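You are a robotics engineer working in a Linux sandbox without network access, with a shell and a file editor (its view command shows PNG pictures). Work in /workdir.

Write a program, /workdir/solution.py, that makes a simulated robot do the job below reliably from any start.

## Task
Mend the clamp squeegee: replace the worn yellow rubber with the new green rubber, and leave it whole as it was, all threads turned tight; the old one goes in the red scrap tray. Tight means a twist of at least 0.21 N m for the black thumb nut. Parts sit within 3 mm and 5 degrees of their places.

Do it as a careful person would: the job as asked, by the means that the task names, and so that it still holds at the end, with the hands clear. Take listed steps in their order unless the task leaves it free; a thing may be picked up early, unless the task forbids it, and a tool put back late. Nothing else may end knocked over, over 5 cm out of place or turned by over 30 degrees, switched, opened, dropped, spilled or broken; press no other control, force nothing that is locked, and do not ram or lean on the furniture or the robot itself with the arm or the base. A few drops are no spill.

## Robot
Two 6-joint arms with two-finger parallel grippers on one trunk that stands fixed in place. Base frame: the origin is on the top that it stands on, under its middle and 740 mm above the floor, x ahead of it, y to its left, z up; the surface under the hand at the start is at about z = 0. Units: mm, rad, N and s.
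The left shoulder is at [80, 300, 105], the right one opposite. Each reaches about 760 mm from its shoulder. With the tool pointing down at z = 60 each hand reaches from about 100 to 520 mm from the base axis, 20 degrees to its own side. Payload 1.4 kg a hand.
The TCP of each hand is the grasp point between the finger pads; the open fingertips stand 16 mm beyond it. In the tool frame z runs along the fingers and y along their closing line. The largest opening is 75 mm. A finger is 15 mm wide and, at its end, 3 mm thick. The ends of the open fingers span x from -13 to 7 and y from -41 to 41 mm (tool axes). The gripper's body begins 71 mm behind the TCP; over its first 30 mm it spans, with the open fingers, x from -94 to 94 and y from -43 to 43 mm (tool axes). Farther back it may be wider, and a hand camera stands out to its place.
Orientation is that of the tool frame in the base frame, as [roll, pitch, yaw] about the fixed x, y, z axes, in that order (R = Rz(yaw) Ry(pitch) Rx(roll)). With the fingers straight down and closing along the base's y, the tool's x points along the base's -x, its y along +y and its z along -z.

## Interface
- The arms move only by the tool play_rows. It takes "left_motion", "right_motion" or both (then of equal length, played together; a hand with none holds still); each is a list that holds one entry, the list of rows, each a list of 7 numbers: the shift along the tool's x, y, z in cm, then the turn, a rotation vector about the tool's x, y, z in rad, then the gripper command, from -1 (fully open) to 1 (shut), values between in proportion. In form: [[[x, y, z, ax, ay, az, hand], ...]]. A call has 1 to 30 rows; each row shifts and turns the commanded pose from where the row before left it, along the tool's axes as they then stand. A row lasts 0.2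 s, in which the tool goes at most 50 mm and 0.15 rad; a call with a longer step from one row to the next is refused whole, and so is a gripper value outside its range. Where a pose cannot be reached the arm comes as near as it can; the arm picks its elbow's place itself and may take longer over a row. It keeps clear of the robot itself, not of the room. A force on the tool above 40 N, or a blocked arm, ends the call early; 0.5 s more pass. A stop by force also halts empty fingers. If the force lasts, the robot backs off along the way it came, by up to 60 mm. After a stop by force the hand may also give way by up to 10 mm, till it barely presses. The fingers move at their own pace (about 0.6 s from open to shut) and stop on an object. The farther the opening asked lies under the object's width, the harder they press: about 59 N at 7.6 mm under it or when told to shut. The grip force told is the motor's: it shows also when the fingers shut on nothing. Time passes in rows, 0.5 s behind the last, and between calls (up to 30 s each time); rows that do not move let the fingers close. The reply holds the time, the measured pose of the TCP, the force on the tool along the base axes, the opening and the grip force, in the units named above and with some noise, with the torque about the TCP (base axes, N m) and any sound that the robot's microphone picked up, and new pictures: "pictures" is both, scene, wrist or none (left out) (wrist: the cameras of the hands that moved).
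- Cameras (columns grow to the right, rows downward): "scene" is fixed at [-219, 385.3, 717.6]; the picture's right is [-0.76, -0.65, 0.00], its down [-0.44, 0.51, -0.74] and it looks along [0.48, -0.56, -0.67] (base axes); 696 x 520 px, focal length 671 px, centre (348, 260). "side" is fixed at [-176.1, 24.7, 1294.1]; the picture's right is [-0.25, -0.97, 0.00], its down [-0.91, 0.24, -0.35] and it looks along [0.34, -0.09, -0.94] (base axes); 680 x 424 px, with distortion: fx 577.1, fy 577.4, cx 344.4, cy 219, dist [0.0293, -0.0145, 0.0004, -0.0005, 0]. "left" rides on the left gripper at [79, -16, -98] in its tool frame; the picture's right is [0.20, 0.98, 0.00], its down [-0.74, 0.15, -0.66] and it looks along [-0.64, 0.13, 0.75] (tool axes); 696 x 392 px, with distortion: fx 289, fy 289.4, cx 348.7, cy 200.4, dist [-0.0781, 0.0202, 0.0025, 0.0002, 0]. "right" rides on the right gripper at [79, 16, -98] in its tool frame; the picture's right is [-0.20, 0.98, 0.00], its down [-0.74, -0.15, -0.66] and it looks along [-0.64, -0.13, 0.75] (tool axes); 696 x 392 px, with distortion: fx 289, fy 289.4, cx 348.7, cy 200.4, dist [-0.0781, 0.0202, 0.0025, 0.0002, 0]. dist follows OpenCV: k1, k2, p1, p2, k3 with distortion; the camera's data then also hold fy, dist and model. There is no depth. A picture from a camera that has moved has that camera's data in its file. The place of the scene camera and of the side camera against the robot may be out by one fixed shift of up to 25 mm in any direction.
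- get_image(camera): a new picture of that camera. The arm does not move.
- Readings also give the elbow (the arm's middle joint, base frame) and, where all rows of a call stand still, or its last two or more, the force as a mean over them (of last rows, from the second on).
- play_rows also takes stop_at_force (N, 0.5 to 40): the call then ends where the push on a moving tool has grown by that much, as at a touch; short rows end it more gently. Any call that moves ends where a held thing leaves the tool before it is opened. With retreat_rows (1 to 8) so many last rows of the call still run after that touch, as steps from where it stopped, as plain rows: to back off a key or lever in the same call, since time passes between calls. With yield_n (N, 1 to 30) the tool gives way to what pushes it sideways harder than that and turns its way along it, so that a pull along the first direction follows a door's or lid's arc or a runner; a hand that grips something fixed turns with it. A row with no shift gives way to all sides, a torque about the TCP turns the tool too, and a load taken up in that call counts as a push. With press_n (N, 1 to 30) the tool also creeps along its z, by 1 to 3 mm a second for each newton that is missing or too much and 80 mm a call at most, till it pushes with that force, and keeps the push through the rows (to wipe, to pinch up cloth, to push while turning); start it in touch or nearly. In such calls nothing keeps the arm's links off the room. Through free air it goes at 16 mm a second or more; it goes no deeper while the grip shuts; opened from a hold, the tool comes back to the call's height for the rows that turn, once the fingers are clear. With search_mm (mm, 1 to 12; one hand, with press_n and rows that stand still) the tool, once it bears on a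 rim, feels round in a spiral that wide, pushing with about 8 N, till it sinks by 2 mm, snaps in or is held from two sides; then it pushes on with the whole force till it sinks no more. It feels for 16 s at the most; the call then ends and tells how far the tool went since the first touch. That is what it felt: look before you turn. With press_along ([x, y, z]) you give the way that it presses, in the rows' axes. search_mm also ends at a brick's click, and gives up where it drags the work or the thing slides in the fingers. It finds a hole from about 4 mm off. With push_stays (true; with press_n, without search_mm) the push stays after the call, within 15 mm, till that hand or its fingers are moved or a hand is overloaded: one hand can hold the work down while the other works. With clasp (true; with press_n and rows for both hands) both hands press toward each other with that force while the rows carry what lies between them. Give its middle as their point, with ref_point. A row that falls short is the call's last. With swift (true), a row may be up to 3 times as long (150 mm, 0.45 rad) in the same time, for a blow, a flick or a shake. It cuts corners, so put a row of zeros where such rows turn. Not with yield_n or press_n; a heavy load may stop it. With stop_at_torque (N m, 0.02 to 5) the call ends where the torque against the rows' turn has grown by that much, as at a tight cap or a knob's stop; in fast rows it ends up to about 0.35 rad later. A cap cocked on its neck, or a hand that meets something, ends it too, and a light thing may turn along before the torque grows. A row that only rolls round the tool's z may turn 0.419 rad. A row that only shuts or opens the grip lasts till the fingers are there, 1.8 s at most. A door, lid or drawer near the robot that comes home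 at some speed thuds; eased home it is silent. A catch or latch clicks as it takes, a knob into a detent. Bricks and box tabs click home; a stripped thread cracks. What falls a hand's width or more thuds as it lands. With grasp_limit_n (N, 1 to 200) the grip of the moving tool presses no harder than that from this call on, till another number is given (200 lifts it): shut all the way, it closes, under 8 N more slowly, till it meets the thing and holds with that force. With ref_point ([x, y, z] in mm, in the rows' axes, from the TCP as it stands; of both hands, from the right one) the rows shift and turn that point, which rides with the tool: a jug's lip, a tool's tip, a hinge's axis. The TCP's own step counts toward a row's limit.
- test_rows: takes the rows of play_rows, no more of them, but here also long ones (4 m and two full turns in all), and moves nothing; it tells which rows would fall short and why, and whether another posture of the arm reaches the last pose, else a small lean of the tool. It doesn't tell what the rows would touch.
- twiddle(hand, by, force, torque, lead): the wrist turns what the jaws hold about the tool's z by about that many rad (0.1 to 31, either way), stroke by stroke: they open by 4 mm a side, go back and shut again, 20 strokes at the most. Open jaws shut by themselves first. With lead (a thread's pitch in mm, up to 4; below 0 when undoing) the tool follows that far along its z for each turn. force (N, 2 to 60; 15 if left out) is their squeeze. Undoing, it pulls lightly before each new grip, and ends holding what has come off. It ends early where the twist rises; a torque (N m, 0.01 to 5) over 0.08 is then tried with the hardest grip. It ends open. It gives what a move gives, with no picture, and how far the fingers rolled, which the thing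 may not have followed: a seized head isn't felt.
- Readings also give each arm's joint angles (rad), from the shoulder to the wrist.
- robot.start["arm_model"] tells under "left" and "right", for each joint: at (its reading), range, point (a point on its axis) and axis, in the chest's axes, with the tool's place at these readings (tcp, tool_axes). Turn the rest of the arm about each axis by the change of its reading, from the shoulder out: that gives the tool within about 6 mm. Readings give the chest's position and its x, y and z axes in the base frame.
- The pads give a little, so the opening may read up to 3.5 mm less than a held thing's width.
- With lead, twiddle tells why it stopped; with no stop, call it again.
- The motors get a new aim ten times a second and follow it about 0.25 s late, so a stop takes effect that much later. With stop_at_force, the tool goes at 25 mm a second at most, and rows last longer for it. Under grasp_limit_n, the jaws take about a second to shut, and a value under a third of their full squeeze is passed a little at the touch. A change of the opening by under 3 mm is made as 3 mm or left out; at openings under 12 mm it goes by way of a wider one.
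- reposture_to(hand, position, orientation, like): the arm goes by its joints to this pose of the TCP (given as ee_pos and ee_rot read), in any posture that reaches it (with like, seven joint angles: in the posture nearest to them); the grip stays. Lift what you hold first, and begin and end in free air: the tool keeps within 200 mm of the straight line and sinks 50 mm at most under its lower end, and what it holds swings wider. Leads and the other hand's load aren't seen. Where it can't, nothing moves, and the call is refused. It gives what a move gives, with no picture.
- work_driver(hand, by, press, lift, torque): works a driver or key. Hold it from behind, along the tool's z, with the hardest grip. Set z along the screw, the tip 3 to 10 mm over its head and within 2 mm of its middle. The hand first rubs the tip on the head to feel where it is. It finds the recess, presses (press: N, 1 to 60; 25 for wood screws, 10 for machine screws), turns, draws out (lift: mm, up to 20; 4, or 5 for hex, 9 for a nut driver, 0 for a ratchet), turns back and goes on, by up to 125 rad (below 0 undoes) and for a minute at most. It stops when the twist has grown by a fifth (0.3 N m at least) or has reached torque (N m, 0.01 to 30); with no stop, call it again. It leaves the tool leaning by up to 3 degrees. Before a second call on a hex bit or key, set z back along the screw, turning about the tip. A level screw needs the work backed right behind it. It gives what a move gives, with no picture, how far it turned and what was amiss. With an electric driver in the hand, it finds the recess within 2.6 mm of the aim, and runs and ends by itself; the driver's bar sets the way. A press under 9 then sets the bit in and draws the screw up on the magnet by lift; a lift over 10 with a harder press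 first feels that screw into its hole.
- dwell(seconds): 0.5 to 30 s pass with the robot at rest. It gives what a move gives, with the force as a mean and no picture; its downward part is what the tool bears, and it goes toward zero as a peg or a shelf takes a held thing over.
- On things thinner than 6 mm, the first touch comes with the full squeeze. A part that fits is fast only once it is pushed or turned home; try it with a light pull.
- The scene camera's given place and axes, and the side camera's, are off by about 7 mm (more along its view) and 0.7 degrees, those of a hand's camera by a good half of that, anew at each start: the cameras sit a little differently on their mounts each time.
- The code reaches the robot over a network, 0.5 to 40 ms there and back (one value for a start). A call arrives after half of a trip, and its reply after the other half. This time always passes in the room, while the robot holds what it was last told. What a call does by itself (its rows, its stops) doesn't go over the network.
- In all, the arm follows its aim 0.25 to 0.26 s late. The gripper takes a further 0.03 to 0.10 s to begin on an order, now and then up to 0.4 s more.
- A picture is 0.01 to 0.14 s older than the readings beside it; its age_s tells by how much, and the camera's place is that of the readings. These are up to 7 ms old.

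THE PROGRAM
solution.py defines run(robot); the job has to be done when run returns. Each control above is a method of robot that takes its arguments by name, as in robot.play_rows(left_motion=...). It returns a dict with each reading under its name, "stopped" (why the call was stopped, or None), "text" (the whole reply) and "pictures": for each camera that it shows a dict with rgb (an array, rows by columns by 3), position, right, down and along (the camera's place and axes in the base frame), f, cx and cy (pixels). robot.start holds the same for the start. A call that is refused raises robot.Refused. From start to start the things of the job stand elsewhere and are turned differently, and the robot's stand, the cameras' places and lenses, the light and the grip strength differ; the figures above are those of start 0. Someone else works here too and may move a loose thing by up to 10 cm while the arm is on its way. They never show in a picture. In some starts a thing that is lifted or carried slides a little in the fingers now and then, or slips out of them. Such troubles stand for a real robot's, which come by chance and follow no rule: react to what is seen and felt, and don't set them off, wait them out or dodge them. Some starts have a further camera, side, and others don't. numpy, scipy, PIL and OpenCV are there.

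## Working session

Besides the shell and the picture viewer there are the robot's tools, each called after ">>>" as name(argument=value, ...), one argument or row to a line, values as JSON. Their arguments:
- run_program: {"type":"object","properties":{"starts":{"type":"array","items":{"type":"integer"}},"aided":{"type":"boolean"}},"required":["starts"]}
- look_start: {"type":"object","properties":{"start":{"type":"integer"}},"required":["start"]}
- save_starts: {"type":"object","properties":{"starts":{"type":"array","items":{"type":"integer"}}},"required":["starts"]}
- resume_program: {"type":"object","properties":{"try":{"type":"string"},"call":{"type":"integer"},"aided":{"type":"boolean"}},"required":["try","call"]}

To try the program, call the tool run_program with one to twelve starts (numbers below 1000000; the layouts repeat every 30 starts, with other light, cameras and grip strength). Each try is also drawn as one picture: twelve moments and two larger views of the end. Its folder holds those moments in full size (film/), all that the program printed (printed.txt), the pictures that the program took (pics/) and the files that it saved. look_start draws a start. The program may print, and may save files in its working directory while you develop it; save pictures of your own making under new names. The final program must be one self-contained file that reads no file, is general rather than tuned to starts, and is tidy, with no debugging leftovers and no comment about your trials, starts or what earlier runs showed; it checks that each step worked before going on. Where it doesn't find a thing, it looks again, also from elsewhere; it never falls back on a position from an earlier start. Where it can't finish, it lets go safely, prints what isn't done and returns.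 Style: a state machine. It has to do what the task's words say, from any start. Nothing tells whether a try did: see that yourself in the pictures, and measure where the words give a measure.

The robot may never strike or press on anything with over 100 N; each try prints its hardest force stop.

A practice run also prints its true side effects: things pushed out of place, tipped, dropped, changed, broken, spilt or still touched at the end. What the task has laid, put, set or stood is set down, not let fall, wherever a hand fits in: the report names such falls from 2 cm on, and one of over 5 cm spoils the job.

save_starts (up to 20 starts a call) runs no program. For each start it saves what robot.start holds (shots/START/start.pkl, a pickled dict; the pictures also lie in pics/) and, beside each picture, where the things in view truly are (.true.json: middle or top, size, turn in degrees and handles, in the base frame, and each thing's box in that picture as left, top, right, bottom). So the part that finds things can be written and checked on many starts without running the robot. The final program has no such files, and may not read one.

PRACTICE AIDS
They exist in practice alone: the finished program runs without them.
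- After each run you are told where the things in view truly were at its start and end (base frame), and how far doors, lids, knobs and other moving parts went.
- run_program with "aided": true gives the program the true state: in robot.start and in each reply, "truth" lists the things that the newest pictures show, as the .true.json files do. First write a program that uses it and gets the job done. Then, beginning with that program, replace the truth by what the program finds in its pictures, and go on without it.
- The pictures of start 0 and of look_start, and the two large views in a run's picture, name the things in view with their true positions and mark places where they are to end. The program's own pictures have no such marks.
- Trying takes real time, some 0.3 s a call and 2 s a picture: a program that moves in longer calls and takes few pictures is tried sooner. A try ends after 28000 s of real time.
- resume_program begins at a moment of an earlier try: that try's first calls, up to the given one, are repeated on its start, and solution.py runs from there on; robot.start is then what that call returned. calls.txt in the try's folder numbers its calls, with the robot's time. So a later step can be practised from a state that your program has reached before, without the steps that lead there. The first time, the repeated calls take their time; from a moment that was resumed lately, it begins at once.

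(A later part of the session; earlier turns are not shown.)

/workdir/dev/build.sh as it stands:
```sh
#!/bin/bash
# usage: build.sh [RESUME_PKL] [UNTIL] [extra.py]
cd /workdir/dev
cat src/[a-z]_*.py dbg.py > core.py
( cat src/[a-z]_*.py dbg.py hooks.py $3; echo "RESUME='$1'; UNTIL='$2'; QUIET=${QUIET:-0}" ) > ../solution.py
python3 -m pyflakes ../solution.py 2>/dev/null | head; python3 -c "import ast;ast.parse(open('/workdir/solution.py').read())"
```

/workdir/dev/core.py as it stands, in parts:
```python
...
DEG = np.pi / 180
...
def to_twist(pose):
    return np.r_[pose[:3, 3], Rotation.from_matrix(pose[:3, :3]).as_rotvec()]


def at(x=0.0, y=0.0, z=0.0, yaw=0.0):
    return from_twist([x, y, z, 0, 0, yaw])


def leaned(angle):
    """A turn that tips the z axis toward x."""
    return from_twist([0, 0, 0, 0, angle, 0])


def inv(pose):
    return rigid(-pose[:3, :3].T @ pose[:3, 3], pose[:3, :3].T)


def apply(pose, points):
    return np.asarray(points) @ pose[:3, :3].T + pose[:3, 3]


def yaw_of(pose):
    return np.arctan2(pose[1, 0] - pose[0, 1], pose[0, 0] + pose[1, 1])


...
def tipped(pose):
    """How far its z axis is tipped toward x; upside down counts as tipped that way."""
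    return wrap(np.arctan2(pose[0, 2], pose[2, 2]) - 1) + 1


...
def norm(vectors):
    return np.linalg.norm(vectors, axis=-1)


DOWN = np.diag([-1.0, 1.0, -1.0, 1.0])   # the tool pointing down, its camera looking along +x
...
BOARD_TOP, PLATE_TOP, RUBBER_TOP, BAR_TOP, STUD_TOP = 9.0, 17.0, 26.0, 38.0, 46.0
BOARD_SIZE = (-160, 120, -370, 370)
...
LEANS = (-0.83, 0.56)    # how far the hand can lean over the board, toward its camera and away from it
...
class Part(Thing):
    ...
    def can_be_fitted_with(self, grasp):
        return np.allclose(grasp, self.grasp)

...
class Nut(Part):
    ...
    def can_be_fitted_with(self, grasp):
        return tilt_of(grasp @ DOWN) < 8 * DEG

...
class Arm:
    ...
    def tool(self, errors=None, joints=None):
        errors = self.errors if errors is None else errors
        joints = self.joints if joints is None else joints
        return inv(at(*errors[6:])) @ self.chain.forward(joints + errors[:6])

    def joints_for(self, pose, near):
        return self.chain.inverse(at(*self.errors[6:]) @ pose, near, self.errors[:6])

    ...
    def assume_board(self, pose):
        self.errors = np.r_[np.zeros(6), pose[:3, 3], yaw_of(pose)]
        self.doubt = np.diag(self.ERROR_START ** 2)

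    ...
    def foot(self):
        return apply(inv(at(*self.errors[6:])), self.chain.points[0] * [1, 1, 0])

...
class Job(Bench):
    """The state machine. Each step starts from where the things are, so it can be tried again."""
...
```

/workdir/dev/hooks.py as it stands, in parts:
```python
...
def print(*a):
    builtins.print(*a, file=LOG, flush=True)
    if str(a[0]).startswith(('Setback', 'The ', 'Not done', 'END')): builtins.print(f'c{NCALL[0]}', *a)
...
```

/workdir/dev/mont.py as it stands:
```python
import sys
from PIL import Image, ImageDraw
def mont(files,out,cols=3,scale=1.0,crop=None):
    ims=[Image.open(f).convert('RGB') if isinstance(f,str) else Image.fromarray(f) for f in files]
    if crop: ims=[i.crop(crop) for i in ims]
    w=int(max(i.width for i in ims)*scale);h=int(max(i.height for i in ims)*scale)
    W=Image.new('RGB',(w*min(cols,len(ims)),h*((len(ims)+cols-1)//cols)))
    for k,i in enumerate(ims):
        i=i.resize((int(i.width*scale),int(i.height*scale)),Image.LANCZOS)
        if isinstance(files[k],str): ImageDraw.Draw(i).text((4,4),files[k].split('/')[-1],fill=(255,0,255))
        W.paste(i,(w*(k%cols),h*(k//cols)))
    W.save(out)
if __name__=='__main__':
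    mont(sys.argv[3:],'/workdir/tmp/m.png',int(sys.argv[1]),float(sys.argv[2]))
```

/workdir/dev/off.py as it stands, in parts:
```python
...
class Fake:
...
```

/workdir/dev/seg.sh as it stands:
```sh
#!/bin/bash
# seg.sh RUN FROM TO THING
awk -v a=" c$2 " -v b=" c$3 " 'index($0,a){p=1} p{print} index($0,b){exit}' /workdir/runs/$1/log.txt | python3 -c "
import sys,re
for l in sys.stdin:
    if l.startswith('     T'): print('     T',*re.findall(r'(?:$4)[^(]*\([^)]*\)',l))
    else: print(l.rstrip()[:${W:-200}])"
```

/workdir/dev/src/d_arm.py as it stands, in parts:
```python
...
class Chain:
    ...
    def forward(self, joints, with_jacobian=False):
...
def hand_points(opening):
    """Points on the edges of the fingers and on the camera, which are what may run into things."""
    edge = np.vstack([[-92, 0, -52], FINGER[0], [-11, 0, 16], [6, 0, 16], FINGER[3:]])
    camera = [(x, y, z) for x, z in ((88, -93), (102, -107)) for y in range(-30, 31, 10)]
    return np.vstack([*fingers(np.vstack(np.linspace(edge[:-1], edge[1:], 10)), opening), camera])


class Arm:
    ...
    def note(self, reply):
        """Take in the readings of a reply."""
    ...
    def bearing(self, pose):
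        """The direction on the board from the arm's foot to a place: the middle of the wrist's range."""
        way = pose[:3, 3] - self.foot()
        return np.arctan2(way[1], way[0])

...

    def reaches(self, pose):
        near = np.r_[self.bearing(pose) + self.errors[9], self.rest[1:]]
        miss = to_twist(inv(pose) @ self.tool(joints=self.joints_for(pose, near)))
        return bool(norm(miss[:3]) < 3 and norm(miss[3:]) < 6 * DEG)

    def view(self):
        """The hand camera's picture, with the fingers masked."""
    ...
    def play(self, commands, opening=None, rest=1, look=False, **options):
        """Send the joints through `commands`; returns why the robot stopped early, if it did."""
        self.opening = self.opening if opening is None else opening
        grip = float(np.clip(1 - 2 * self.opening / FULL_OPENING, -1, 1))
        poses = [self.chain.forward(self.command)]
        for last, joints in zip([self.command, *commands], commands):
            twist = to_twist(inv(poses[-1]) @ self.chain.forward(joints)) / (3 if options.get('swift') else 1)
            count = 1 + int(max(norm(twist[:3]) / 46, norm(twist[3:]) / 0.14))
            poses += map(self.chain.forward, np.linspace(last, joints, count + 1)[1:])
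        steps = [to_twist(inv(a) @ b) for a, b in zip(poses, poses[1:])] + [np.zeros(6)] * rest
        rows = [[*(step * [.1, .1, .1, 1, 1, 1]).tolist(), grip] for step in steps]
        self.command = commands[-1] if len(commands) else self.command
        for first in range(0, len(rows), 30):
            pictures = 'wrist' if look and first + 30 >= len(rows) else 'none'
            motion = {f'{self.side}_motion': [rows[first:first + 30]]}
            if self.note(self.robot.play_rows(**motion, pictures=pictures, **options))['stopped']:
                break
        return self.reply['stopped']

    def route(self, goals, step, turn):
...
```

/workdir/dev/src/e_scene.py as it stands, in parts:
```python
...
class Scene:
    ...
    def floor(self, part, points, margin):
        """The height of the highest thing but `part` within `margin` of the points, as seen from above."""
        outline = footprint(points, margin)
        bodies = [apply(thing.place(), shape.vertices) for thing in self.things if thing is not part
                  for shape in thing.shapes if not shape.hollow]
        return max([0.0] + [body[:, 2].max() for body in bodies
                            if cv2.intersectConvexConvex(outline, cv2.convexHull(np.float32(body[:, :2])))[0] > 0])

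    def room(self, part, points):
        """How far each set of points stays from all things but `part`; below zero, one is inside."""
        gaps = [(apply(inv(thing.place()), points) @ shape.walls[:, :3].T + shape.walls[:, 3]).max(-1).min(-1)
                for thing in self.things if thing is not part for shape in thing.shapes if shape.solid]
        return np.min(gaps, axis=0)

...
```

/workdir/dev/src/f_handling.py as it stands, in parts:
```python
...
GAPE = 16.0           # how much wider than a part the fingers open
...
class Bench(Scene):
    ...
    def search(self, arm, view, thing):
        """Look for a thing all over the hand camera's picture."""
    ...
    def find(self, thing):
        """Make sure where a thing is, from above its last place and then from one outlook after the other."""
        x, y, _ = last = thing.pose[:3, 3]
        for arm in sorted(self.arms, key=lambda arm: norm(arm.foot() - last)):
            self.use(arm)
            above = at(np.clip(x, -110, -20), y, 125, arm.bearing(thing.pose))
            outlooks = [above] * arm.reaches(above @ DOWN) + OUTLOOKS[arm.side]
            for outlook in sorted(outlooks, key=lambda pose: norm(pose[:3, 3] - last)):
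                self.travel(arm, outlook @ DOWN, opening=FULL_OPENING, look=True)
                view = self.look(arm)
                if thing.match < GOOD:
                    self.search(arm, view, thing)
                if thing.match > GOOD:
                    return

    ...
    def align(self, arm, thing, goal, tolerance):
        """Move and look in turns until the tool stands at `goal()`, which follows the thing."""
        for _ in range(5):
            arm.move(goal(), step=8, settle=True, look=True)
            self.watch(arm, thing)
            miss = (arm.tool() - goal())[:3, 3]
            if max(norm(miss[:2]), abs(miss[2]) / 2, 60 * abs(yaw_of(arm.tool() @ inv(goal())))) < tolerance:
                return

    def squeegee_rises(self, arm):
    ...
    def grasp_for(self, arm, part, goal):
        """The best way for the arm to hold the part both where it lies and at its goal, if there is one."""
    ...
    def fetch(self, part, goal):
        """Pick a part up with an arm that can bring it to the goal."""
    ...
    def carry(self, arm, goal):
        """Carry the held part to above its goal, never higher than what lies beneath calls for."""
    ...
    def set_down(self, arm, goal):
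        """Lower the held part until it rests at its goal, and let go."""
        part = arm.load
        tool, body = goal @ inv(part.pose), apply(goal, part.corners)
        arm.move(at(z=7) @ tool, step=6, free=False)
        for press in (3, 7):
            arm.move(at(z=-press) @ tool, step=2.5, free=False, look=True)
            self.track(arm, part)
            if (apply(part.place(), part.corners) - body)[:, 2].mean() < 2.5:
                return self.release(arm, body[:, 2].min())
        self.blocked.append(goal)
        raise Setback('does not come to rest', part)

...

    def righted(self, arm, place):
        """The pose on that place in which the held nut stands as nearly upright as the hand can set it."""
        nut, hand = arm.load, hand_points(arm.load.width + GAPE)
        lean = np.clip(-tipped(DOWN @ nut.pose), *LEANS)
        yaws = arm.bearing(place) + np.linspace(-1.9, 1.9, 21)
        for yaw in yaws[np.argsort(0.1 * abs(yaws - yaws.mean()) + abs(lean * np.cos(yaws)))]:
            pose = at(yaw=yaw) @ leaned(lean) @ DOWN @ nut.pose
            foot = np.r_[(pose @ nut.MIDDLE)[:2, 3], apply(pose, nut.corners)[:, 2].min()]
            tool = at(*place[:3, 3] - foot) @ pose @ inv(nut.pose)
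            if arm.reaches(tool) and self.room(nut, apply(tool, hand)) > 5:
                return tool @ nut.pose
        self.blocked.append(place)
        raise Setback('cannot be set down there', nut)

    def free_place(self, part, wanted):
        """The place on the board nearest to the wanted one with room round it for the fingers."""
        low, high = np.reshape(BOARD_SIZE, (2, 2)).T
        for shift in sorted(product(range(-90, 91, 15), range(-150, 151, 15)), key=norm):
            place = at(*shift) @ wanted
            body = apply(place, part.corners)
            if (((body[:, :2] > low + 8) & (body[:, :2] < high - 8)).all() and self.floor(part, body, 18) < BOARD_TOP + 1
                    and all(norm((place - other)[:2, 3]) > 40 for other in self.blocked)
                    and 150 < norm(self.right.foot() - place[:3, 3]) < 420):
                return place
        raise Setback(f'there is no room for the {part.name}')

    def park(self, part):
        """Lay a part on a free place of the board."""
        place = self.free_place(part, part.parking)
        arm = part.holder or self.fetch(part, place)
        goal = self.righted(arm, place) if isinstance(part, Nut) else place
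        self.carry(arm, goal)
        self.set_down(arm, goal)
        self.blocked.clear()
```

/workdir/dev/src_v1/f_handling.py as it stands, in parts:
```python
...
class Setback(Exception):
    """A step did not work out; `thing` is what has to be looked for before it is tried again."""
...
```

```bash
cd /workdir; for r in runs/01[3-8]_*; do echo $r $(grep -c "TEXT" $r/log.txt); done; grep -h "TEXT" runs/01[3-8]_*/log.txt | sed 's/[0-9.]\+/N/g' | cut -c1-300 | sort | uniq -c | sort -rn | head; W=190 dev/seg.sh 018_start12 165 173 new
```

```text
runs/013_start0 0
runs/013_start1 1
runs/013_start11 0
runs/013_start2 1
runs/013_start4 0
runs/013_start7 0
runs/014_start2 0
runs/014_start4 0
runs/015_start2 0
runs/015_start4 0
runs/016_start4 0
runs/017_start4 0
runs/018_start10 78
runs/018_start12 36
runs/018_start13 0
runs/018_start5 0
runs/018_start6 0
runs/018_start7 0
runs/018_start8 0
runs/018_start9 0
    111    TEXT ['right hand out of reach, approached as far as the arm can: row N (row N: the arm would meet the other arm; short by N mm and N rad)']
      2    TEXT ['right hand out of reach, approached as far as the arm can: row N (row N: joint N at its end (N is at the shoulder); short by N mm and N rad)']
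      1    TEXT ['right hand out of reach, approached as far as the arm can: row N (row N: joint N, N at its end (N is at the shoulder); short by N mm and N rad)']
      1    TEXT ['left hand out of reach, approached as far as the arm can: row N (row N: the arm would meet the other arm; short by N mm and N rad)']
      1    TEXT ["right hand out of reach, approached as far as the arm can: row N (row N: the arm can't take that pose from this posture; short by N mm and N rad)"]
369 c165 r pick/travel (-63.3 292.8 79.5 | -5.3 1.9 173.6) d (3.7 32.0 5.2 | 4.0 -1.0 -7.4) F [-0.6 -4.  -1.1] Mz 0.02 w 64.3 0.0
  #50 (-62.1 289.5 76.3 | -4.1 2.6 173.2) B:0.99 new:0.73 s14
     T new (-18 326 22 y90 t0)
   TEXT ['right hand out of reach, approached as far as the arm can: row 1 (row 1: the arm would meet the other arm; short by 8.0 mm and 0.035 rad)']
370 c166 r pick/align (-61.2 291.2 75.5 | -4.2 2.7 173.2) d (0.2 31.0 24.0 | 2.6 0.7 -7.5) F [-1.1 -2.5 -0.8] Mz -0.02 w 64.3 0.0
  #51 (-61.5 291.4 75.3 | -4.2 2.8 173.3) B:0.99 new:0.86 s1
     T new (-18 326 22 y90 t0)
   TEXT ['right hand out of reach, approached as far as the arm can: row 1 (row 1: the arm would meet the other arm; short by 10.0 mm and 0.035 rad)']
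371 c167 r pick/align (-61.5 291.4 75.4 | -4.2 2.8 173.3) d (0.6 30.8 23.9 | 2.6 0.8 -7.5) F [-0.7 -1.9 -1. ] Mz -0.02 w 64.3 0.0
  #52 (-61.6 291.4 75.3 | -4.1 2.8 173.3) B:0.99 new:0.88 s0
     T new (-18 326 22 y90 t0)
   TEXT ['right hand out of reach, approached as far as the arm can: row 1 (row 1: the arm would meet the other arm; short by 10.0 mm and 0.035 rad)']
372 c168 r pick/align (-61.6 291.4 75.3 | -4.1 2.8 173.3) d (0.7 30.8 23.7 | 2.6 0.8 -7.5) F [-0.9 -1.4 -0.8] Mz 0.03 w 64.3 0.0
  #53 (-61.6 291.5 75.3 | -4.1 2.8 173.3) B:0.99 new:0.86 s0
     T new (-18 326 22 y90 t0)
   TEXT ['right hand out of reach, approached as far as the arm can: row 1 (row 1: the arm would meet the other arm; short by 10.0 mm and 0.035 rad)']
373 c169 r pick/align (-61.6 291.5 75.3 | -4.1 2.8 173.3) d (0.7 30.8 23.7 | 2.6 0.8 -7.5) F [-0.1 -2.3  0.1] Mz 0.04 w 64.3 0.1
  #54 (-61.5 291.4 75.3 | -4.1 2.8 173.4) B:0.99 new:0.88 s0
     T new (-18 326 22 y90 t0)
   TEXT ['right hand out of reach, approached as far as the arm can: row 1 (row 1: the arm would meet the other arm; short by 9.0 mm and 0.035 rad)']
374 c170 r pick/align (-61.6 291.8 75.4 | -4.1 2.9 173.8) d (0.7 30.5 23.8 | 2.6 0.8 -7.1) F [0.6 0.1 0.1] Mz -0.02 w 64.3 0.0
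  #55 (-61.5 291.8 75.3 | -4.1 2.9 173.8) B:0.99 new:0.84 s0
     T new (-18 326 22 y90 t0)
378 c171 r pick/align (-61.2 311.0 40.7 | -3.6 2.4 177.4) d (0.8 13.1 8.6 | 1.2 0.6 -3.3) F [0.  1.5 1.9] Mz 0.02 w 64.3 0.0
  #56 (-59.2 310.2 42.0 | -3.7 2.6 177.3) B:0.98 new:0.93 s6
     T new (-18 326 22 y90 t0)
381 c172 r pick/align (-59.3 318.8 38.6 | -4.8 2.1 178.9) d (-0.8 5.5 5.8 | 0.0 0.2 -1.7) F [-0.6  0.9  2.1] Mz 0.02 w 64.3 0.0
  #57 (-59.4 319.0 38.4 | -4.8 2.1 179.0) B:0.92 new:0.31 s5
     T new (-18 329 29 y89 t22)
Setback (put the new rubber on the studs): the new rubber is not where it was
===== RECOVER call 172
   TEXT ['right hand out of reach, approached as far as the arm can: row 3 (row 3: the arm would meet the other arm; short by 4.0 mm and 0.0 rad)']
383 c173 r empty_hand/open_and_rise (-58.7 315.0 45.2 | -4.8 2.3 178.4) d (1.3 8.5 -33.8 | 3.3 -1.1 -1.0) F [ 0.1  0.8 -0.4] Mz 0.0 w 64.3 0.0
```

```bash
cd /workdir/dev; python3 - <<'E'
from off import *
J=Job(Fake(0)); A=J.right
print(A.chain.low,A.chain.high, A.foot())
for z in (22,45,80,125):
    out=[]
    for r in (80,100,130,160,200,250,300,400,450,480,500,520,540,560):
        p=at(80+r*np.cos(.8),-300+r*np.sin(.8),z,.8)@DOWN
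        q=A.joints_for(p,np.r_[.8,A.rest[1:]]); m=to_twist(inv(p)@A.tool(joints=q))
        out.append('%d:%.1f/%.1f'%(r,norm(m[:3]),norm(m[3:])/DEG))
        if z==22: print(r,q)
    print(z,*out)
E
```

```text
[-2.55 -1.51  0.06 -1.51  0.06 -2.03] [2.99 2.03 3.02 1.51 3.08 2.03] [  60. -300.    0.]
80 [ 0.7  -0.48  2.6   1.02  1.57 -0.1 ]
100 [ 0.71 -0.38  2.55  0.97  1.57 -0.09]
130 [ 0.72 -0.24  2.46  0.93  1.57 -0.08]
160 [ 0.73 -0.12  2.36  0.9   1.57 -0.07]
200 [ 0.74  0.04  2.21  0.89  1.57 -0.06]
250 [ 0.75  0.22  2.    0.92  1.57 -0.05]
300 [ 0.76  0.39  1.77  0.98  1.57 -0.04]
400 [ 0.77  0.79  1.13  1.22  1.57 -0.03]
450 [ 0.77  1.13  0.5   1.51  1.57 -0.03]
480 [ 0.77  1.23  0.3   1.51  1.57 -0.03]
500 [ 0.77  1.19  0.4   1.39  1.57 -0.03]
520 [ 0.78  1.24  0.31  1.39  1.57 -0.03]
540 [ 0.78  1.24  0.31  1.39  1.57 -0.02]
560 [ 0.78  1.25  0.31  1.37  1.57 -0.02]
22 80:0.0/0.0 100:0.0/0.0 130:0.0/0.0 160:0.0/0.0 200:0.0/0.0 250:0.0/0.0 300:0.0/0.0 400:0.0/0.0 450:0.0/0.2 480:0.7/6.4 500:10.7/9.4 520:19.5/11.3 540:38.1/11.4 560:54.0/12.1
45 80:0.0/0.0 100:0.0/0.0 130:0.0/0.0 160:0.0/0.0 200:0.0/0.0 250:0.0/0.0 300:0.0/0.0 400:0.0/0.0 450:0.3/2.5 480:1.0/8.3 500:11.1/11.4 520:17.9/13.7 540:36.1/13.6 560:55.3/13.5
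80 80:0.0/0.0 100:0.0/0.0 130:0.0/0.0 160:0.0/0.0 200:0.0/0.0 250:0.0/0.0 300:0.0/0.0 400:0.0/0.0 450:0.7/6.3 480:1.3/11.8 500:11.5/14.8 520:17.3/17.3 540:34.8/17.1 560:53.8/16.9
125 80:0.0/0.0 100:0.0/0.0 130:0.0/0.0 160:0.0/0.0 200:0.0/0.0 250:0.0/0.0 300:0.0/0.0 400:0.5/4.7 450:1.2/11.9 480:1.9/17.1 500:13.5/19.7 520:19.2/22.0 540:36.2/21.6 560:54.9/21.2
```

```bash
cd /workdir/dev; python3 - <<'E'
from off import *
import json,glob
for n in range(20):
    J=Job(Fake(n)); A=J.right
    t=json.load(open(glob.glob(f'../shots/{n}/pics/*scene.true.json')[0])); t=t['things'] if isinstance(t,dict) else t
    d={x['name']:x for x in t}; g=np.array(d['new green rubber']['centre']); b=np.array(d['clamp bar']['centre'])
    print(n,A.foot(),J.left.foot(),'green R %.0f L %.0f'%(norm((g-A.foot())[:2]),norm((g-J.left.foot())[:2])),'bar R %.0f L %.0f'%(norm((b-A.foot())[:2]),norm((b-J.left.foot())[:2])), J.left.tool()[:3,3], A.chain.points[2]-A.chain.points[1])
E
for s in 5 6 7 13 9 8 10; do echo == $s; awk '/===== FIT_NEW/{p=1} p&&/^[0-9]+ c/{print; n++} n>1{exit}' ../runs/018_start$s/log.txt | cut -c1-120; done
```

```text
0 [  60. -300.    0.] [ 60. 300.   0.] green R 562 L 253 bar R 308 L 482 [395.6 295.5 117.2] [116.7   1.1 236.8]
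1 [  60.1 -300.1    0. ] [ 60.1 299.9   0. ] green R 531 L 280 bar R 279 L 515 [397.  295.9 115.1] [117.    0.9 236.7]
2 [  60. -300.    0.] [ 60. 300.   0.] green R 513 L 293 bar R 270 L 535 [396.1 295.5 115.1] [116.8   1.  236.8]
3 [  60.1 -300.     0. ] [ 60.1 300.    0. ] green R 564 L 246 bar R 342 L 495 [397.9 296.  113.7] [116.7   1.  236.8]
4 [  59.9 -299.9    0. ] [ 59.9 300.1   0. ] green R 525 L 304 bar R 312 L 552 [397.7 295.5 117.6] [117.    0.9 236.7]
5 [  60.  -299.9    0. ] [ 60.  300.1   0. ] green R 506 L 260 bar R 285 L 531 [395.9 295.5 115. ] [116.5   1.  236.9]
6 [  60.2 -300.     0. ] [ 60.2 300.    0. ] green R 522 L 309 bar R 279 L 539 [395.4 295.5 114.6] [116.7   1.  236.8]
7 [  59.8 -299.9    0. ] [ 59.8 300.1   0. ] green R 493 L 305 bar R 256 L 553 [395.9 295.4 114.5] [116.9   1.1 236.7]
8 [  59.9 -300.2    0. ] [ 59.9 299.8   0. ] green R 559 L 293 bar R 345 L 530 [397.  295.1 115. ] [117.    1.1 236.7]
9 [  60.  -300.2    0. ] [ 60.  299.8   0. ] green R 559 L 248 bar R 331 L 496 [396.9 295.9 115.3] [117.1   1.  236.7]
10 [  59.9 -299.8    0. ] [ 59.9 300.2   0. ] green R 559 L 215 bar R 316 L 469 [396.2 296.  115. ] [116.5   0.8 236.9]
11 [  59.8 -300.     0. ] [ 59.8 300.    0. ] green R 600 L 257 bar R 379 L 485 [398.  295.4 104.4] [116.6   1.  236.9]
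12 [  60. -300.    0.] [ 60. 300.   0.] green R 559 L 217 bar R 323 L 475 [396.7 295.6 119.1] [116.5   0.9 236.9]
13 [  60.1 -300.1    0. ] [ 60.1 299.9   0. ] green R 565 L 281 bar R 320 L 502 [397.2 294.8 115.5] [116.9   1.  236.7]
14 [  60. -300.    0.] [ 60. 300.   0.] green R 577 L 259 bar R 341 L 490 [398.  295.5 116.9] [116.4   1.1 237. ]
15 [  60.  -299.8    0. ] [ 60.  300.2   0. ] green R 575 L 254 bar R 351 L 493 [396.  295.2 114.8] [116.9   0.9 236.7]
16 [  60. -300.    0.] [ 60. 300.   0.] green R 596 L 272 bar R 365 L 491 [397.  296.  114.3] [116.6   1.  236.9]
17 [  59.8 -299.9    0. ] [ 59.8 300.1   0. ] green R 550 L 253 bar R 294 L 489 [396.  295.1 115. ] [116.5   1.  236.9]
18 [  59.9 -299.9    0. ] [ 59.9 300.1   0. ] green R 549 L 257 bar R 307 L 499 [396.9 294.7 114.6] [117.    0.9 236.7]
19 [  59.9 -300.1    0. ] [ 59.9 299.9   0. ] green R 567 L 279 bar R 316 L 498 [399.1 295.7 120. ] [117.1   0.9 236.7]
== 5
383 c166 r pick/travel (-16.5 326.2 82.8 | -2.1 1.3 -179.7) d (1.6 -0.8 2.9 | -0.3 0.3 0.2) F [ 0.5 -2.6 -0.8] Mz -0.03 
386 c167 r pick/align (-15.5 324.0 49.9 | 1.0 -0.8 179.9) d (0.4 1.2 -5.6 | 1.0 -0.8 -0.1) F [0.7 1.9 0.1] Mz -0.03 w 64
== 6
368 c160 r pick/travel (-17.3 324.1 80.1 | -5.2 2.7 -179.2) d (2.3 1.3 0.6 | 0.3 0.2 0.3) F [-0.3  0.9  1.2] Mz 0.0 w 64
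372 c161 r pick/align (-14.4 324.6 51.5 | -3.0 1.3 -179.8) d (-0.5 0.6 -3.9 | 0.1 -0.1 -0.3) F [-0.7 -0.7 -0.8] Mz -0.02
== 7
352 c158 r pick/travel (-16.6 328.2 82.9 | -0.6 0.3 -179.8) d (1.9 -2.7 2.9 | -0.5 0.3 0.4) F [0.9 1.9 0.6] Mz 0.0 w 64.
356 c159 r pick/align (-17.2 323.1 50.0 | 0.8 -0.4 179.9) d (2.1 2.1 -5.5 | 0.8 -0.4 -0.1) F [ 0.3  0.5 -0.2] Mz 0.01 w 
== 13
370 c164 r withdraw/travel (77.0 -164.0 119.7 | 0.8 -0.2 1.1) d (0.1 3.6 -0.3 | 0.1 -0.3 -0.2) F [-1.4  0.3 -0.5] Mz 0.0
372 c165 l pick/travel (-14.3 324.7 78.5 | -0.3 0.5 -0.1) d (0.4 -1.1 -1.5 | -0.3 0.5 0.3) F [-0.2  0.1  0.9] Mz 0.0 w 6
== 9
359 c161 r pick/travel (-47.2 322.9 86.5 | -9.2 4.6 -179.6) d (1.8 0.2 7.4 | -0.2 0.3 -0.1) F [-0.8 -0.4  0.1] Mz -0.06 
363 c162 r pick/align (-43.5 326.4 58.7 | -7.5 3.5 -179.8) d (-2.0 -2.5 3.2 | -0.8 0.2 -0.1) F [ 0.2 -0.2  0.4] Mz -0.04
== 8
365 c163 r find/travel (-72.5 15.7 124.4 | -0.3 0.3 35.4) d (-1.4 2.5 -0.6 | -0.3 0.3 0.1) F [-0.3 -0.7  0.2] Mz 0.05 w 
369 c164 r empty_hand/open_and_rise (-72.4 13.1 123.9 | -1.0 0.4 35.9) d (0.2 -1.3 -0.3 | 0.2 -0.1 0.2) F [-0.1 -0.7  0.
== 10
345 c157 r pick/travel (-40.5 277.8 82.1 | -4.0 0.6 165.4) d (-3.9 46.2 9.1 | 5.0 -0.5 -15.7) F [-1.3 -2.9 -1.3] Mz -0.0
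346 c158 r pick/align (-37.5 273.4 78.3 | -2.8 1.6 165.1) d (-7.7 48.8 28.2 | 3.9 0.9 -15.7) F [-0.6 -2.1  0. ] Mz 0.0 w
```

```bash
cd /workdir/dev; cp -r src src_v2a; python3 - <<'E'
import re
def sub(f,a,b):
    s=open(f).read(); assert s.count(a)==1,(f,a,s.count(a)); open(f,'w').write(s.replace(a,b))
f='src/d_arm.py'
sub(f,'''    def reaches(self, pose):
        near = np.r_[self.bearing(pose) + self.errors[9], self.rest[1:]]
        miss = to_twist(inv(pose) @ self.tool(joints=self.joints_for(pose, near)))
        return bool(norm(miss[:3]) < 3 and norm(miss[3:]) < 6 * DEG)
''','''    def reaches(self, pose, lean=1.5 * DEG):
        """Whether the tool gets there, leaning by no more than that and well clear of the other, resting arm."""
        near = np.r_[self.bearing(pose) + self.errors[9], self.rest[1:]]
        joints = self.joints_for(pose, near)
        miss = to_twist(inv(pose) @ self.tool(joints=joints))
        sideways = abs(self.chain.forward(joints)[1, 3] - self.chain.points[0, 1])
        return bool(norm(miss[:3]) < 3 and norm(miss[3:]) < lean and sideways < 460)

    def overhang(self, goal):
        """How far the fingertips stand out below the load when that is at its goal."""
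        hand = apply(goal @ inv(self.load.pose), hand_points(self.width))
        return max(0.0, apply(goal, self.load.corners)[:, 2].min() - hand[:, 2].min())
''')
sub(f,'''            if self.note(self.robot.play_rows(**motion, pictures=pictures, **options))['stopped']:
                break
        return self.reply['stopped']
''','''            reply = self.note(self.robot.play_rows(**motion, pictures=pictures, **options))
            if reply['stopped'] or 'out of reach' in reply['text']:
                return reply['stopped'] or 'fell short of its aim'
        return None
''')
f='src/f_handling.py'
sub(f,"arm.reaches(above @ DOWN)","arm.reaches(above @ DOWN, 8 * DEG)")
sub(f,'''            miss = (arm.tool() - goal())[:3, 3]
            if max(norm(miss[:2]), abs(miss[2]) / 2, 60 * abs(yaw_of(arm.tool() @ inv(goal())))) < tolerance:
                return
''','''            way = (arm.tool() - goal())[:3, 3]
            miss = max(norm(way[:2]), abs(way[2]) / 2, 60 * abs(yaw_of(arm.tool() @ inv(goal()))))
            if miss < tolerance:
                return
        if miss > tolerance + 2:
            raise Setback('cannot be lined up with', thing)
''')
sub(f,'''        tool, body = goal @ inv(part.pose), apply(goal, part.corners)
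''','''        overhang, body = arm.overhang(goal), apply(goal, part.corners)
        tool = at(z=overhang) @ goal @ inv(part.pose)
''')
sub(f,"[:, 2].mean() < 2.5:","[:, 2].mean() < overhang + 2.5:")
s=open(f).read()
i=s.index('    def righted(')
s=s[:i]+'''    def righted(self, arm, place):
        """The poses on that place in which the held nut stands as nearly upright as the hand can set it."""
        nut = arm.load
        lean = np.clip(-tipped(DOWN @ nut.pose), *LEANS)
        yaws = arm.bearing(place) + np.linspace(-1.9, 1.9, 21)
        for yaw in yaws[np.argsort(0.1 * abs(yaws - yaws.mean()) + abs(lean * np.cos(yaws)))]:
            pose = at(yaw=yaw) @ leaned(lean) @ DOWN @ nut.pose
            foot = np.r_[(pose @ nut.MIDDLE)[:2, 3], apply(pose, nut.corners)[:, 2].min()]
            yield at(*place[:3, 3] - foot) @ pose

    def is_free(self, part, place, margin):
        """Whether the part has that much room on the board round a place where it has not failed to rest."""
        low, high = np.reshape(BOARD_SIZE, (2, 2)).T
        body = apply(place, part.corners)
        return (((body[:, :2] > low + 8) & (body[:, :2] < high - 8)).all()
                and all(norm((place - other)[:2, 3]) > 40 for other in self.blocked)
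                and self.floor(part, body, margin) < BOARD_TOP + 1)

    def free_place(self, arm):
        """Where to lay the load aside: near its parking, and so that the right hand can take it again."""
        part, hand = arm.load, hand_points(arm.load.width + GAPE)
        is_nut = isinstance(part, Nut)
        shifts = product(range(-120, 181, 15), range(-330, 331, 15), [0] if is_nut else range(-90, 91, 30))
        for margin, (x, y, turn) in product((18, 8), sorted(shifts, key=norm)):
            place = at(x, y) @ part.parking @ at(yaw=turn * DEG)
            if not (150 < norm(self.right.foot() - place[:3, 3]) < 440 and self.is_free(part, place, margin)):
                continue
            for goal in self.righted(arm, place) if is_nut else [place] * self.right.reaches(place @ part.grasp):
                tool = goal @ inv(part.pose)
                if arm.reaches(tool) and self.room(part, apply(at(z=arm.overhang(goal) + 5) @ tool, hand)) > 4:
                    return goal
        raise Setback(f'there is no room for the {part.name}')

    def park(self, part):
        """Lay a part on a free place of the board, minding what has been moved there meanwhile."""
        arm = part.holder or self.fetch(part, part.parking)
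        for _ in range(3):
            goal = self.free_place(arm)
            self.carry(arm, goal)
            for thing in self.things:
                if thing.lost and isinstance(thing, Part) and not thing.holder:
                    self.search(arm, arm.view(), thing)
            if self.is_free(part, goal, 4):
                break
        self.set_down(arm, goal)
        self.blocked.clear()
'''
open(f,'w').write(s)
E
./build.sh; ls ../runs/018_start8/cp* ../runs/018_start10/cp* ../runs/018_start12/cp*
```

```text
../runs/018_start10/cp_000_SURVEY.pkl
../runs/018_start10/cp_003_UNDO_RIGHT_NUT.pkl
../runs/018_start10/cp_069_UNDO_LEFT_NUT.pkl
../runs/018_start10/cp_135_REMOVE_BAR.pkl
../runs/018_start10/cp_145_SCRAP_OLD.pkl
../runs/018_start10/cp_156_FIT_NEW.pkl
../runs/018_start10/cp_168_RECOVER.pkl
../runs/018_start10/cp_170_FIT_NEW.pkl
../runs/018_start10/cp_186_RECOVER.pkl
../runs/018_start10/cp_188_FIT_NEW.pkl
../runs/018_start10/cp_204_RECOVER.pkl
../runs/018_start10/cp_206_FIT_NEW.pkl
../runs/018_start10/cp_222_RECOVER.pkl
../runs/018_start10/cp_224_FIT_NEW.pkl
../runs/018_start10/cp_240_RECOVER.pkl
../runs/018_start10/cp_242_FIT_NEW.pkl
../runs/018_start10/cp_258_RECOVER.pkl
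../runs/018_start10/cp_260_FIT_NEW.pkl
../runs/018_start10/cp_281_RECOVER.pkl
../runs/018_start10/cp_286_RECOVER.pkl
../runs/018_start10/cp_291_GIVE_UP.pkl
../runs/018_start12/cp_000_SURVEY.pkl
../runs/018_start12/cp_003_UNDO_RIGHT_NUT.pkl
../runs/018_start12/cp_072_UNDO_LEFT_NUT.pkl
../runs/018_start12/cp_142_REMOVE_BAR.pkl
../runs/018_start12/cp_153_SCRAP_OLD.pkl
../runs/018_start12/cp_164_FIT_NEW.pkl
../runs/018_start12/cp_172_RECOVER.pkl
../runs/018_start12/cp_173_FIT_NEW.pkl
../runs/018_start12/cp_193_RECOVER.pkl
../runs/018_start12/cp_197_RECOVER.pkl
../runs/018_start12/cp_201_RECOVER.pkl
../runs/018_start12/cp_205_RECOVER.pkl
../runs/018_start12/cp_209_RECOVER.pkl
../runs/018_start12/cp_213_RECOVER.pkl
../runs/018_start12/cp_217_RECOVER.pkl
../runs/018_start12/cp_221_GIVE_UP.pkl
../runs/018_start8/cp_000_SURVEY.pkl
../runs/018_start8/cp_004_UNDO_RIGHT_NUT.pkl
../runs/018_start8/cp_072_UNDO_LEFT_NUT.pkl
../runs/018_start8/cp_139_REMOVE_BAR.pkl
../runs/018_start8/cp_151_SCRAP_OLD.pkl
../runs/018_start8/cp_162_FIT_NEW.pkl
../runs/018_start8/cp_163_RECOVER.pkl
../runs/018_start8/cp_164_FIT_NEW.pkl
../runs/018_start8/cp_164_RECOVER.pkl
../runs/018_start8/cp_165_FIT_NEW.pkl
../runs/018_start8/cp_165_RECOVER.pkl
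../runs/018_start8/cp_166_FIT_NEW.pkl
../runs/018_start8/cp_166_RECOVER.pkl
../runs/018_start8/cp_167_FIT_NEW.pkl
../runs/018_start8/cp_167_RECOVER.pkl
../runs/018_start8/cp_168_FIT_NEW.pkl
../runs/018_start8/cp_168_RECOVER.pkl
../runs/018_start8/cp_169_FIT_NEW.pkl
../runs/018_start8/cp_169_RECOVER.pkl
../runs/018_start8/cp_170_FIT_NEW.pkl
../runs/018_start8/cp_170_RECOVER.pkl
../runs/018_start8/cp_171_FIT_NEW.pkl
../runs/018_start8/cp_171_GIVE_UP.pkl
```

```bash
cd /workdir/dev; sed -i 's/self.room(part, apply(at(z=arm.overhang(goal) + 5) @ tool, hand)) > 4/self.room(part, apply(tool, hand)) > 5/' src/f_handling.py; ./build.sh; cat > t_plan.py <<'E'
from off import *
import json,glob,time
def setup(n,dx=0,dy=0):
    J=Job(Fake(n))
    t=json.load(open(glob.glob(f'../shots/{n}/pics/*scene.true.json')[0])); t=t['things'] if isinstance(t,dict) else t
    b={x['name']:x for x in t}['clamp bar']
    for A in J.arms: A.assume_board(at(b['centre'][0]+dx,b['centre'][1]+dy,0,(b['yaw']+90)*DEG))
    return J
def park(J,part):
    for A in J.arms:
        g=J.grasp_for(A,part,part.parking)
        if g is not None: break
    else: return 'NONE'
    part.pose,part.holder,A.load=inv(g),A,part
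    t=time.time(); goal=J.free_place(A); part.pose,part.holder,A.load=goal,None,None
    return f'{A.side[0]} y{g[1,3]:.0f} -> {goal[0,3]:.0f},{goal[1,3]:.0f},{yaw_of(goal)/DEG:.0f} ({time.time()-t:.1f}s)'
def fit_ok(J,p):
    g=J.grasp_for(J.right,p,at(z=PLATE_TOP)); return g is not None and p.can_be_fitted_with(g)
if __name__=='__main__':
  for n,dx,dy in [(n,0,0) for n in range(20)]+[(11,15,15),(7,-15,-15),(7,70,0),(10,-20,20)]:
    J=setup(n,dx,dy); o=[park(J,p) for p in (*J.nuts,J.bar)]
    g=J.grasp_for(J.right,J.old,J.tray.pose@at(10,0,4)); J.old.pose=J.tray.pose@at(10,0,4)
    print(n,o,g is not None and g[1,3],'direct' if fit_ok(J,J.new) else park(J,J.new),[fit_ok(J,p) for p in (J.new,J.bar,*J.nuts)])
E
python3 t_plan.py | sed 's/np.True_/T/g; s/ (0.[0-2]s)//g'
```

```text
0 ['r y-2 -> -70,-45,0', 'r y-2 -> -70,15,17', 'r y-5 -> -20,-165,-90'] -5.0 l y-5 -> -100,145,0 [True, True, T, T]
1 ['r y-2 -> -70,-45,-3', 'r y-2 -> -70,15,-18', 'r y-5 -> -20,-165,-90'] -5.0 l y-5 -> -100,145,0 [True, True, T, T]
2 ['r y-1 -> -70,-45,6', 'r y-2 -> -70,15,-22', 'r y-5 -> -20,-165,-90'] -5.0 direct [True, True, T, T]
3 ['r y-1 -> -70,-45,13', 'r y-2 -> -70,15,-2', 'r y-5 -> -20,-165,-90'] -5.0 l y-5 -> -100,145,0 [True, True, T, T]
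4 ['r y-1 -> -70,-45,6', 'r y-2 -> -70,15,-7', 'r y-5 -> -20,-165,-90'] -5.0 direct [True, True, T, T]
5 ['r y-1 -> -70,-45,7', 'r y-2 -> -70,15,-5', 'r y-5 -> -20,-165,-90'] -5.0 direct [True, True, T, T]
6 ['r y-1 -> -70,-45,7', 'r y-2 -> -70,15,-21', 'r y-5 -> -20,-165,-90'] -5.0 direct [True, True, T, T]
7 ['r y-1 -> -70,-45,12', 'r y-2 -> -70,15,-25', 'r y-5 -> -20,-165,-90'] -5.0 direct [True, True, T, T]
8 ['r y-1 -> -70,-45,10', 'r y-2 -> -70,15,-6', 'r y-5 -> -20,-165,-90'] -5.0 l y-5 -> -100,145,0 [True, True, T, T]
9 ['r y-1 -> -70,-45,14', 'r y-2 -> -70,15,-16', 'r y-5 -> -20,-165,-90'] -5.0 l y-5 -> -100,145,0 [True, True, T, T]
10 ['r y-2 -> -70,-45,-6', 'r y-2 -> -70,15,-22', 'r y-5 -> -20,-165,-90'] -5.0 l y-5 -> -100,145,0 [True, True, T, T]
11 ['r y-1 -> -70,-45,14', 'r y-2 -> -70,15,-2', 'r y-5 -> -20,-165,-90'] -5.0 l y-5 -> -100,145,0 [True, True, T, T]
12 ['r y-1 -> -70,-45,6', 'r y-2 -> -70,15,-24', 'r y-5 -> -20,-165,-90'] -5.0 l y-5 -> -100,145,0 [True, True, T, T]
13 ['r y-2 -> -70,-45,-4', 'r y-2 -> -70,15,-20', 'r y-5 -> -20,-165,-90'] -5.0 l y-5 -> -100,145,0 [True, True, T, T]
14 ['r y-2 -> -70,-45,-7', 'r y-2 -> -70,15,-23', 'r y-5 -> -20,-165,-90'] -5.0 l y-5 -> -100,145,0 [True, True, T, T]
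15 ['r y-1 -> -70,-45,14', 'r y-2 -> -70,15,-17', 'r y-5 -> -20,-165,-90'] -5.0 l y-5 -> -100,145,0 [True, True, T, T]
16 ['r y-2 -> -70,-45,-9', 'r y-2 -> -70,15,-15', 'r y-5 -> -20,-165,-90'] -5.0 l y-5 -> -100,145,0 [True, True, T, T]
17 ['r y-2 -> -70,-45,-1', 'r y-2 -> -70,15,16', 'r y-5 -> -20,-165,-90'] -5.0 l y-5 -> -100,145,0 [True, True, T, T]
18 ['r y-2 -> -70,-45,-7', 'r y-2 -> -70,15,-22', 'r y-5 -> -20,-165,-90'] -5.0 l y-5 -> -100,145,0 [True, True, T, T]
19 ['r y-2 -> -70,-45,-1', 'r y-2 -> -70,15,15', 'r y-5 -> -20,-165,-90'] -5.0 l y-5 -> -100,145,0 [True, True, T, T]
11 ['r y-2 -> -70,-45,0', 'r y-2 -> -70,15,-2', 'r y-5 -> -20,-165,-90'] -5.0 l y-5 -> -100,145,0 [True, True, T, T]
7 ['r y-1 -> -70,-45,9', 'r y-2 -> -70,15,-15', 'r y-5 -> -20,-165,-90'] -5.0 direct [True, True, T, T]
7 ['r y-1 -> -70,-45,6', 'r y-2 -> -70,15,-8', 'r y-5 -> -20,-165,-90'] -5.0 r y10 -> -100,145,0 [True, True, T, T]
10 ['r y-2 -> -70,-45,-10', 'r y-2 -> -70,15,17', 'r y-5 -> -20,-165,-90'] -5.0 l y-5 -> -100,145,0 [True, True, T, T]
```

```bash
cd /workdir/dev; cat > ed.py <<'E'
def sub(f,a,b):
    f='/workdir/dev/src/'+[x for x in __import__('os').listdir('/workdir/dev/src') if x.startswith(f+'_')][0]
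    s=open(f).read(); assert s.count(a)==1,(f,a,s.count(a)); open(f,'w').write(s.replace(a,b))
E
python3 - <<'E'
from ed import sub
sub('d','''    def foot(self):
        return apply(inv(at(*self.errors[6:])), self.chain.points[0] * [1, 1, 0])
''','''    def way_to(self, pose):
        """From the arm's foot to a place, as seen from above."""
        return pose[:2, 3] - apply(inv(at(*self.errors[6:])), self.chain.points[0])[:2]

    def is_handy(self, pose):
        return 150 < norm(self.way_to(pose)) < 440
''')
sub('d','''        way = pose[:3, 3] - self.foot()
        return np.arctan2(way[1], way[0])
''','''        return np.arctan2(*self.way_to(pose)[::-1])
''')
sub('f','''    def withdraw(self, arm):''','''    def nearest_first(self, thing):
        return sorted(self.arms, key=lambda arm: norm(arm.way_to(thing.pose)))

    def withdraw(self, arm):''')
sub('f',"for arm in sorted(self.arms, key=lambda arm: norm(arm.foot() - last)):","for arm in self.nearest_first(thing):")
sub('f','''        for arm in self.arms:
            grasp = self.grasp_for''','''        for arm in self.nearest_first(part):
            grasp = self.grasp_for''')
sub('f',"150 < norm(self.right.foot() - place[:3, 3]) < 440 and","self.right.is_handy(place) and")
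sub('g','''            if grasp is not None and part.can_be_fitted_with(grasp):''','''            if arm.is_handy(part.pose) and grasp is not None and part.can_be_fitted_with(grasp):''')
E
grep -n "foot()" src/*; ./build.sh /workdir/runs/018_start8/cp_162_FIT_NEW.pkl FIT_BAR
```

```text
(no output)
```

>>> resume_program(
  try="018_start8",
  call=162,
  aided=true,
)

```text
start 8: the program ran to its end; ended at 457 s after 29 calls; force stops 0; side effects: none; picture: runs/019_start8/film.png
truly, at the start (base frame, mm): new green rubber middle [331.0, 189.0, 22.0], turned 2.0 degrees; clamp bar middle [363.0, -135.0, 32.0], turned -88.0 degrees; black thumb nut middle [361.0, -75.0, 46.0], turned -88.0 degrees; black thumb nut middle [365.0, -195.0, 46.0], turned -88.0 degrees; worn yellow rubber middle [353.0, -135.0, 21.0], turned -88.0 degrees; red scrap tray top [353.0, -405.0, 13.0], turned 2.0 degrees; red scrap tray middle [353.0, -405.0, 20.0], turned 2.0 degrees; squeegee handle middle [401.0, -133.0, 28.0], turned -88.0 degrees; squeegee board middle [343.0, -135.0, 9.0], turned -88.0 degrees; squeegee leaflet middle [608.0, -150.0, 133.0], turned -85.0 degrees
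truly, at the end (base frame, mm): new green rubber middle [353.0, -135.0, 22.0], turned -88.0 degrees; clamp bar middle [350.0, -299.0, 15.0], turned -178.0 degrees; black thumb nut middle [258.0, -41.0, 17.0], turned 130.0 degrees; black thumb nut middle [293.0, -183.0, 17.0], turned -65.0 degrees; worn yellow rubber middle [352.0, -405.0, 18.0], turned -178.0 degrees; red scrap tray top [353.0, -405.0, 13.0], turned 2.0 degrees; squeegee board middle [343.0, -136.0, 9.0], turned -88.0 degrees; squeegee handle middle [400.0, -133.0, 28.0], turned -88.0 degrees; squeegee leaflet middle [608.0, -150.0, 133.0], turned -85.0 degrees; red scrap tray middle [353.0, -405.0, 20.0], turned 2.0 degrees
```

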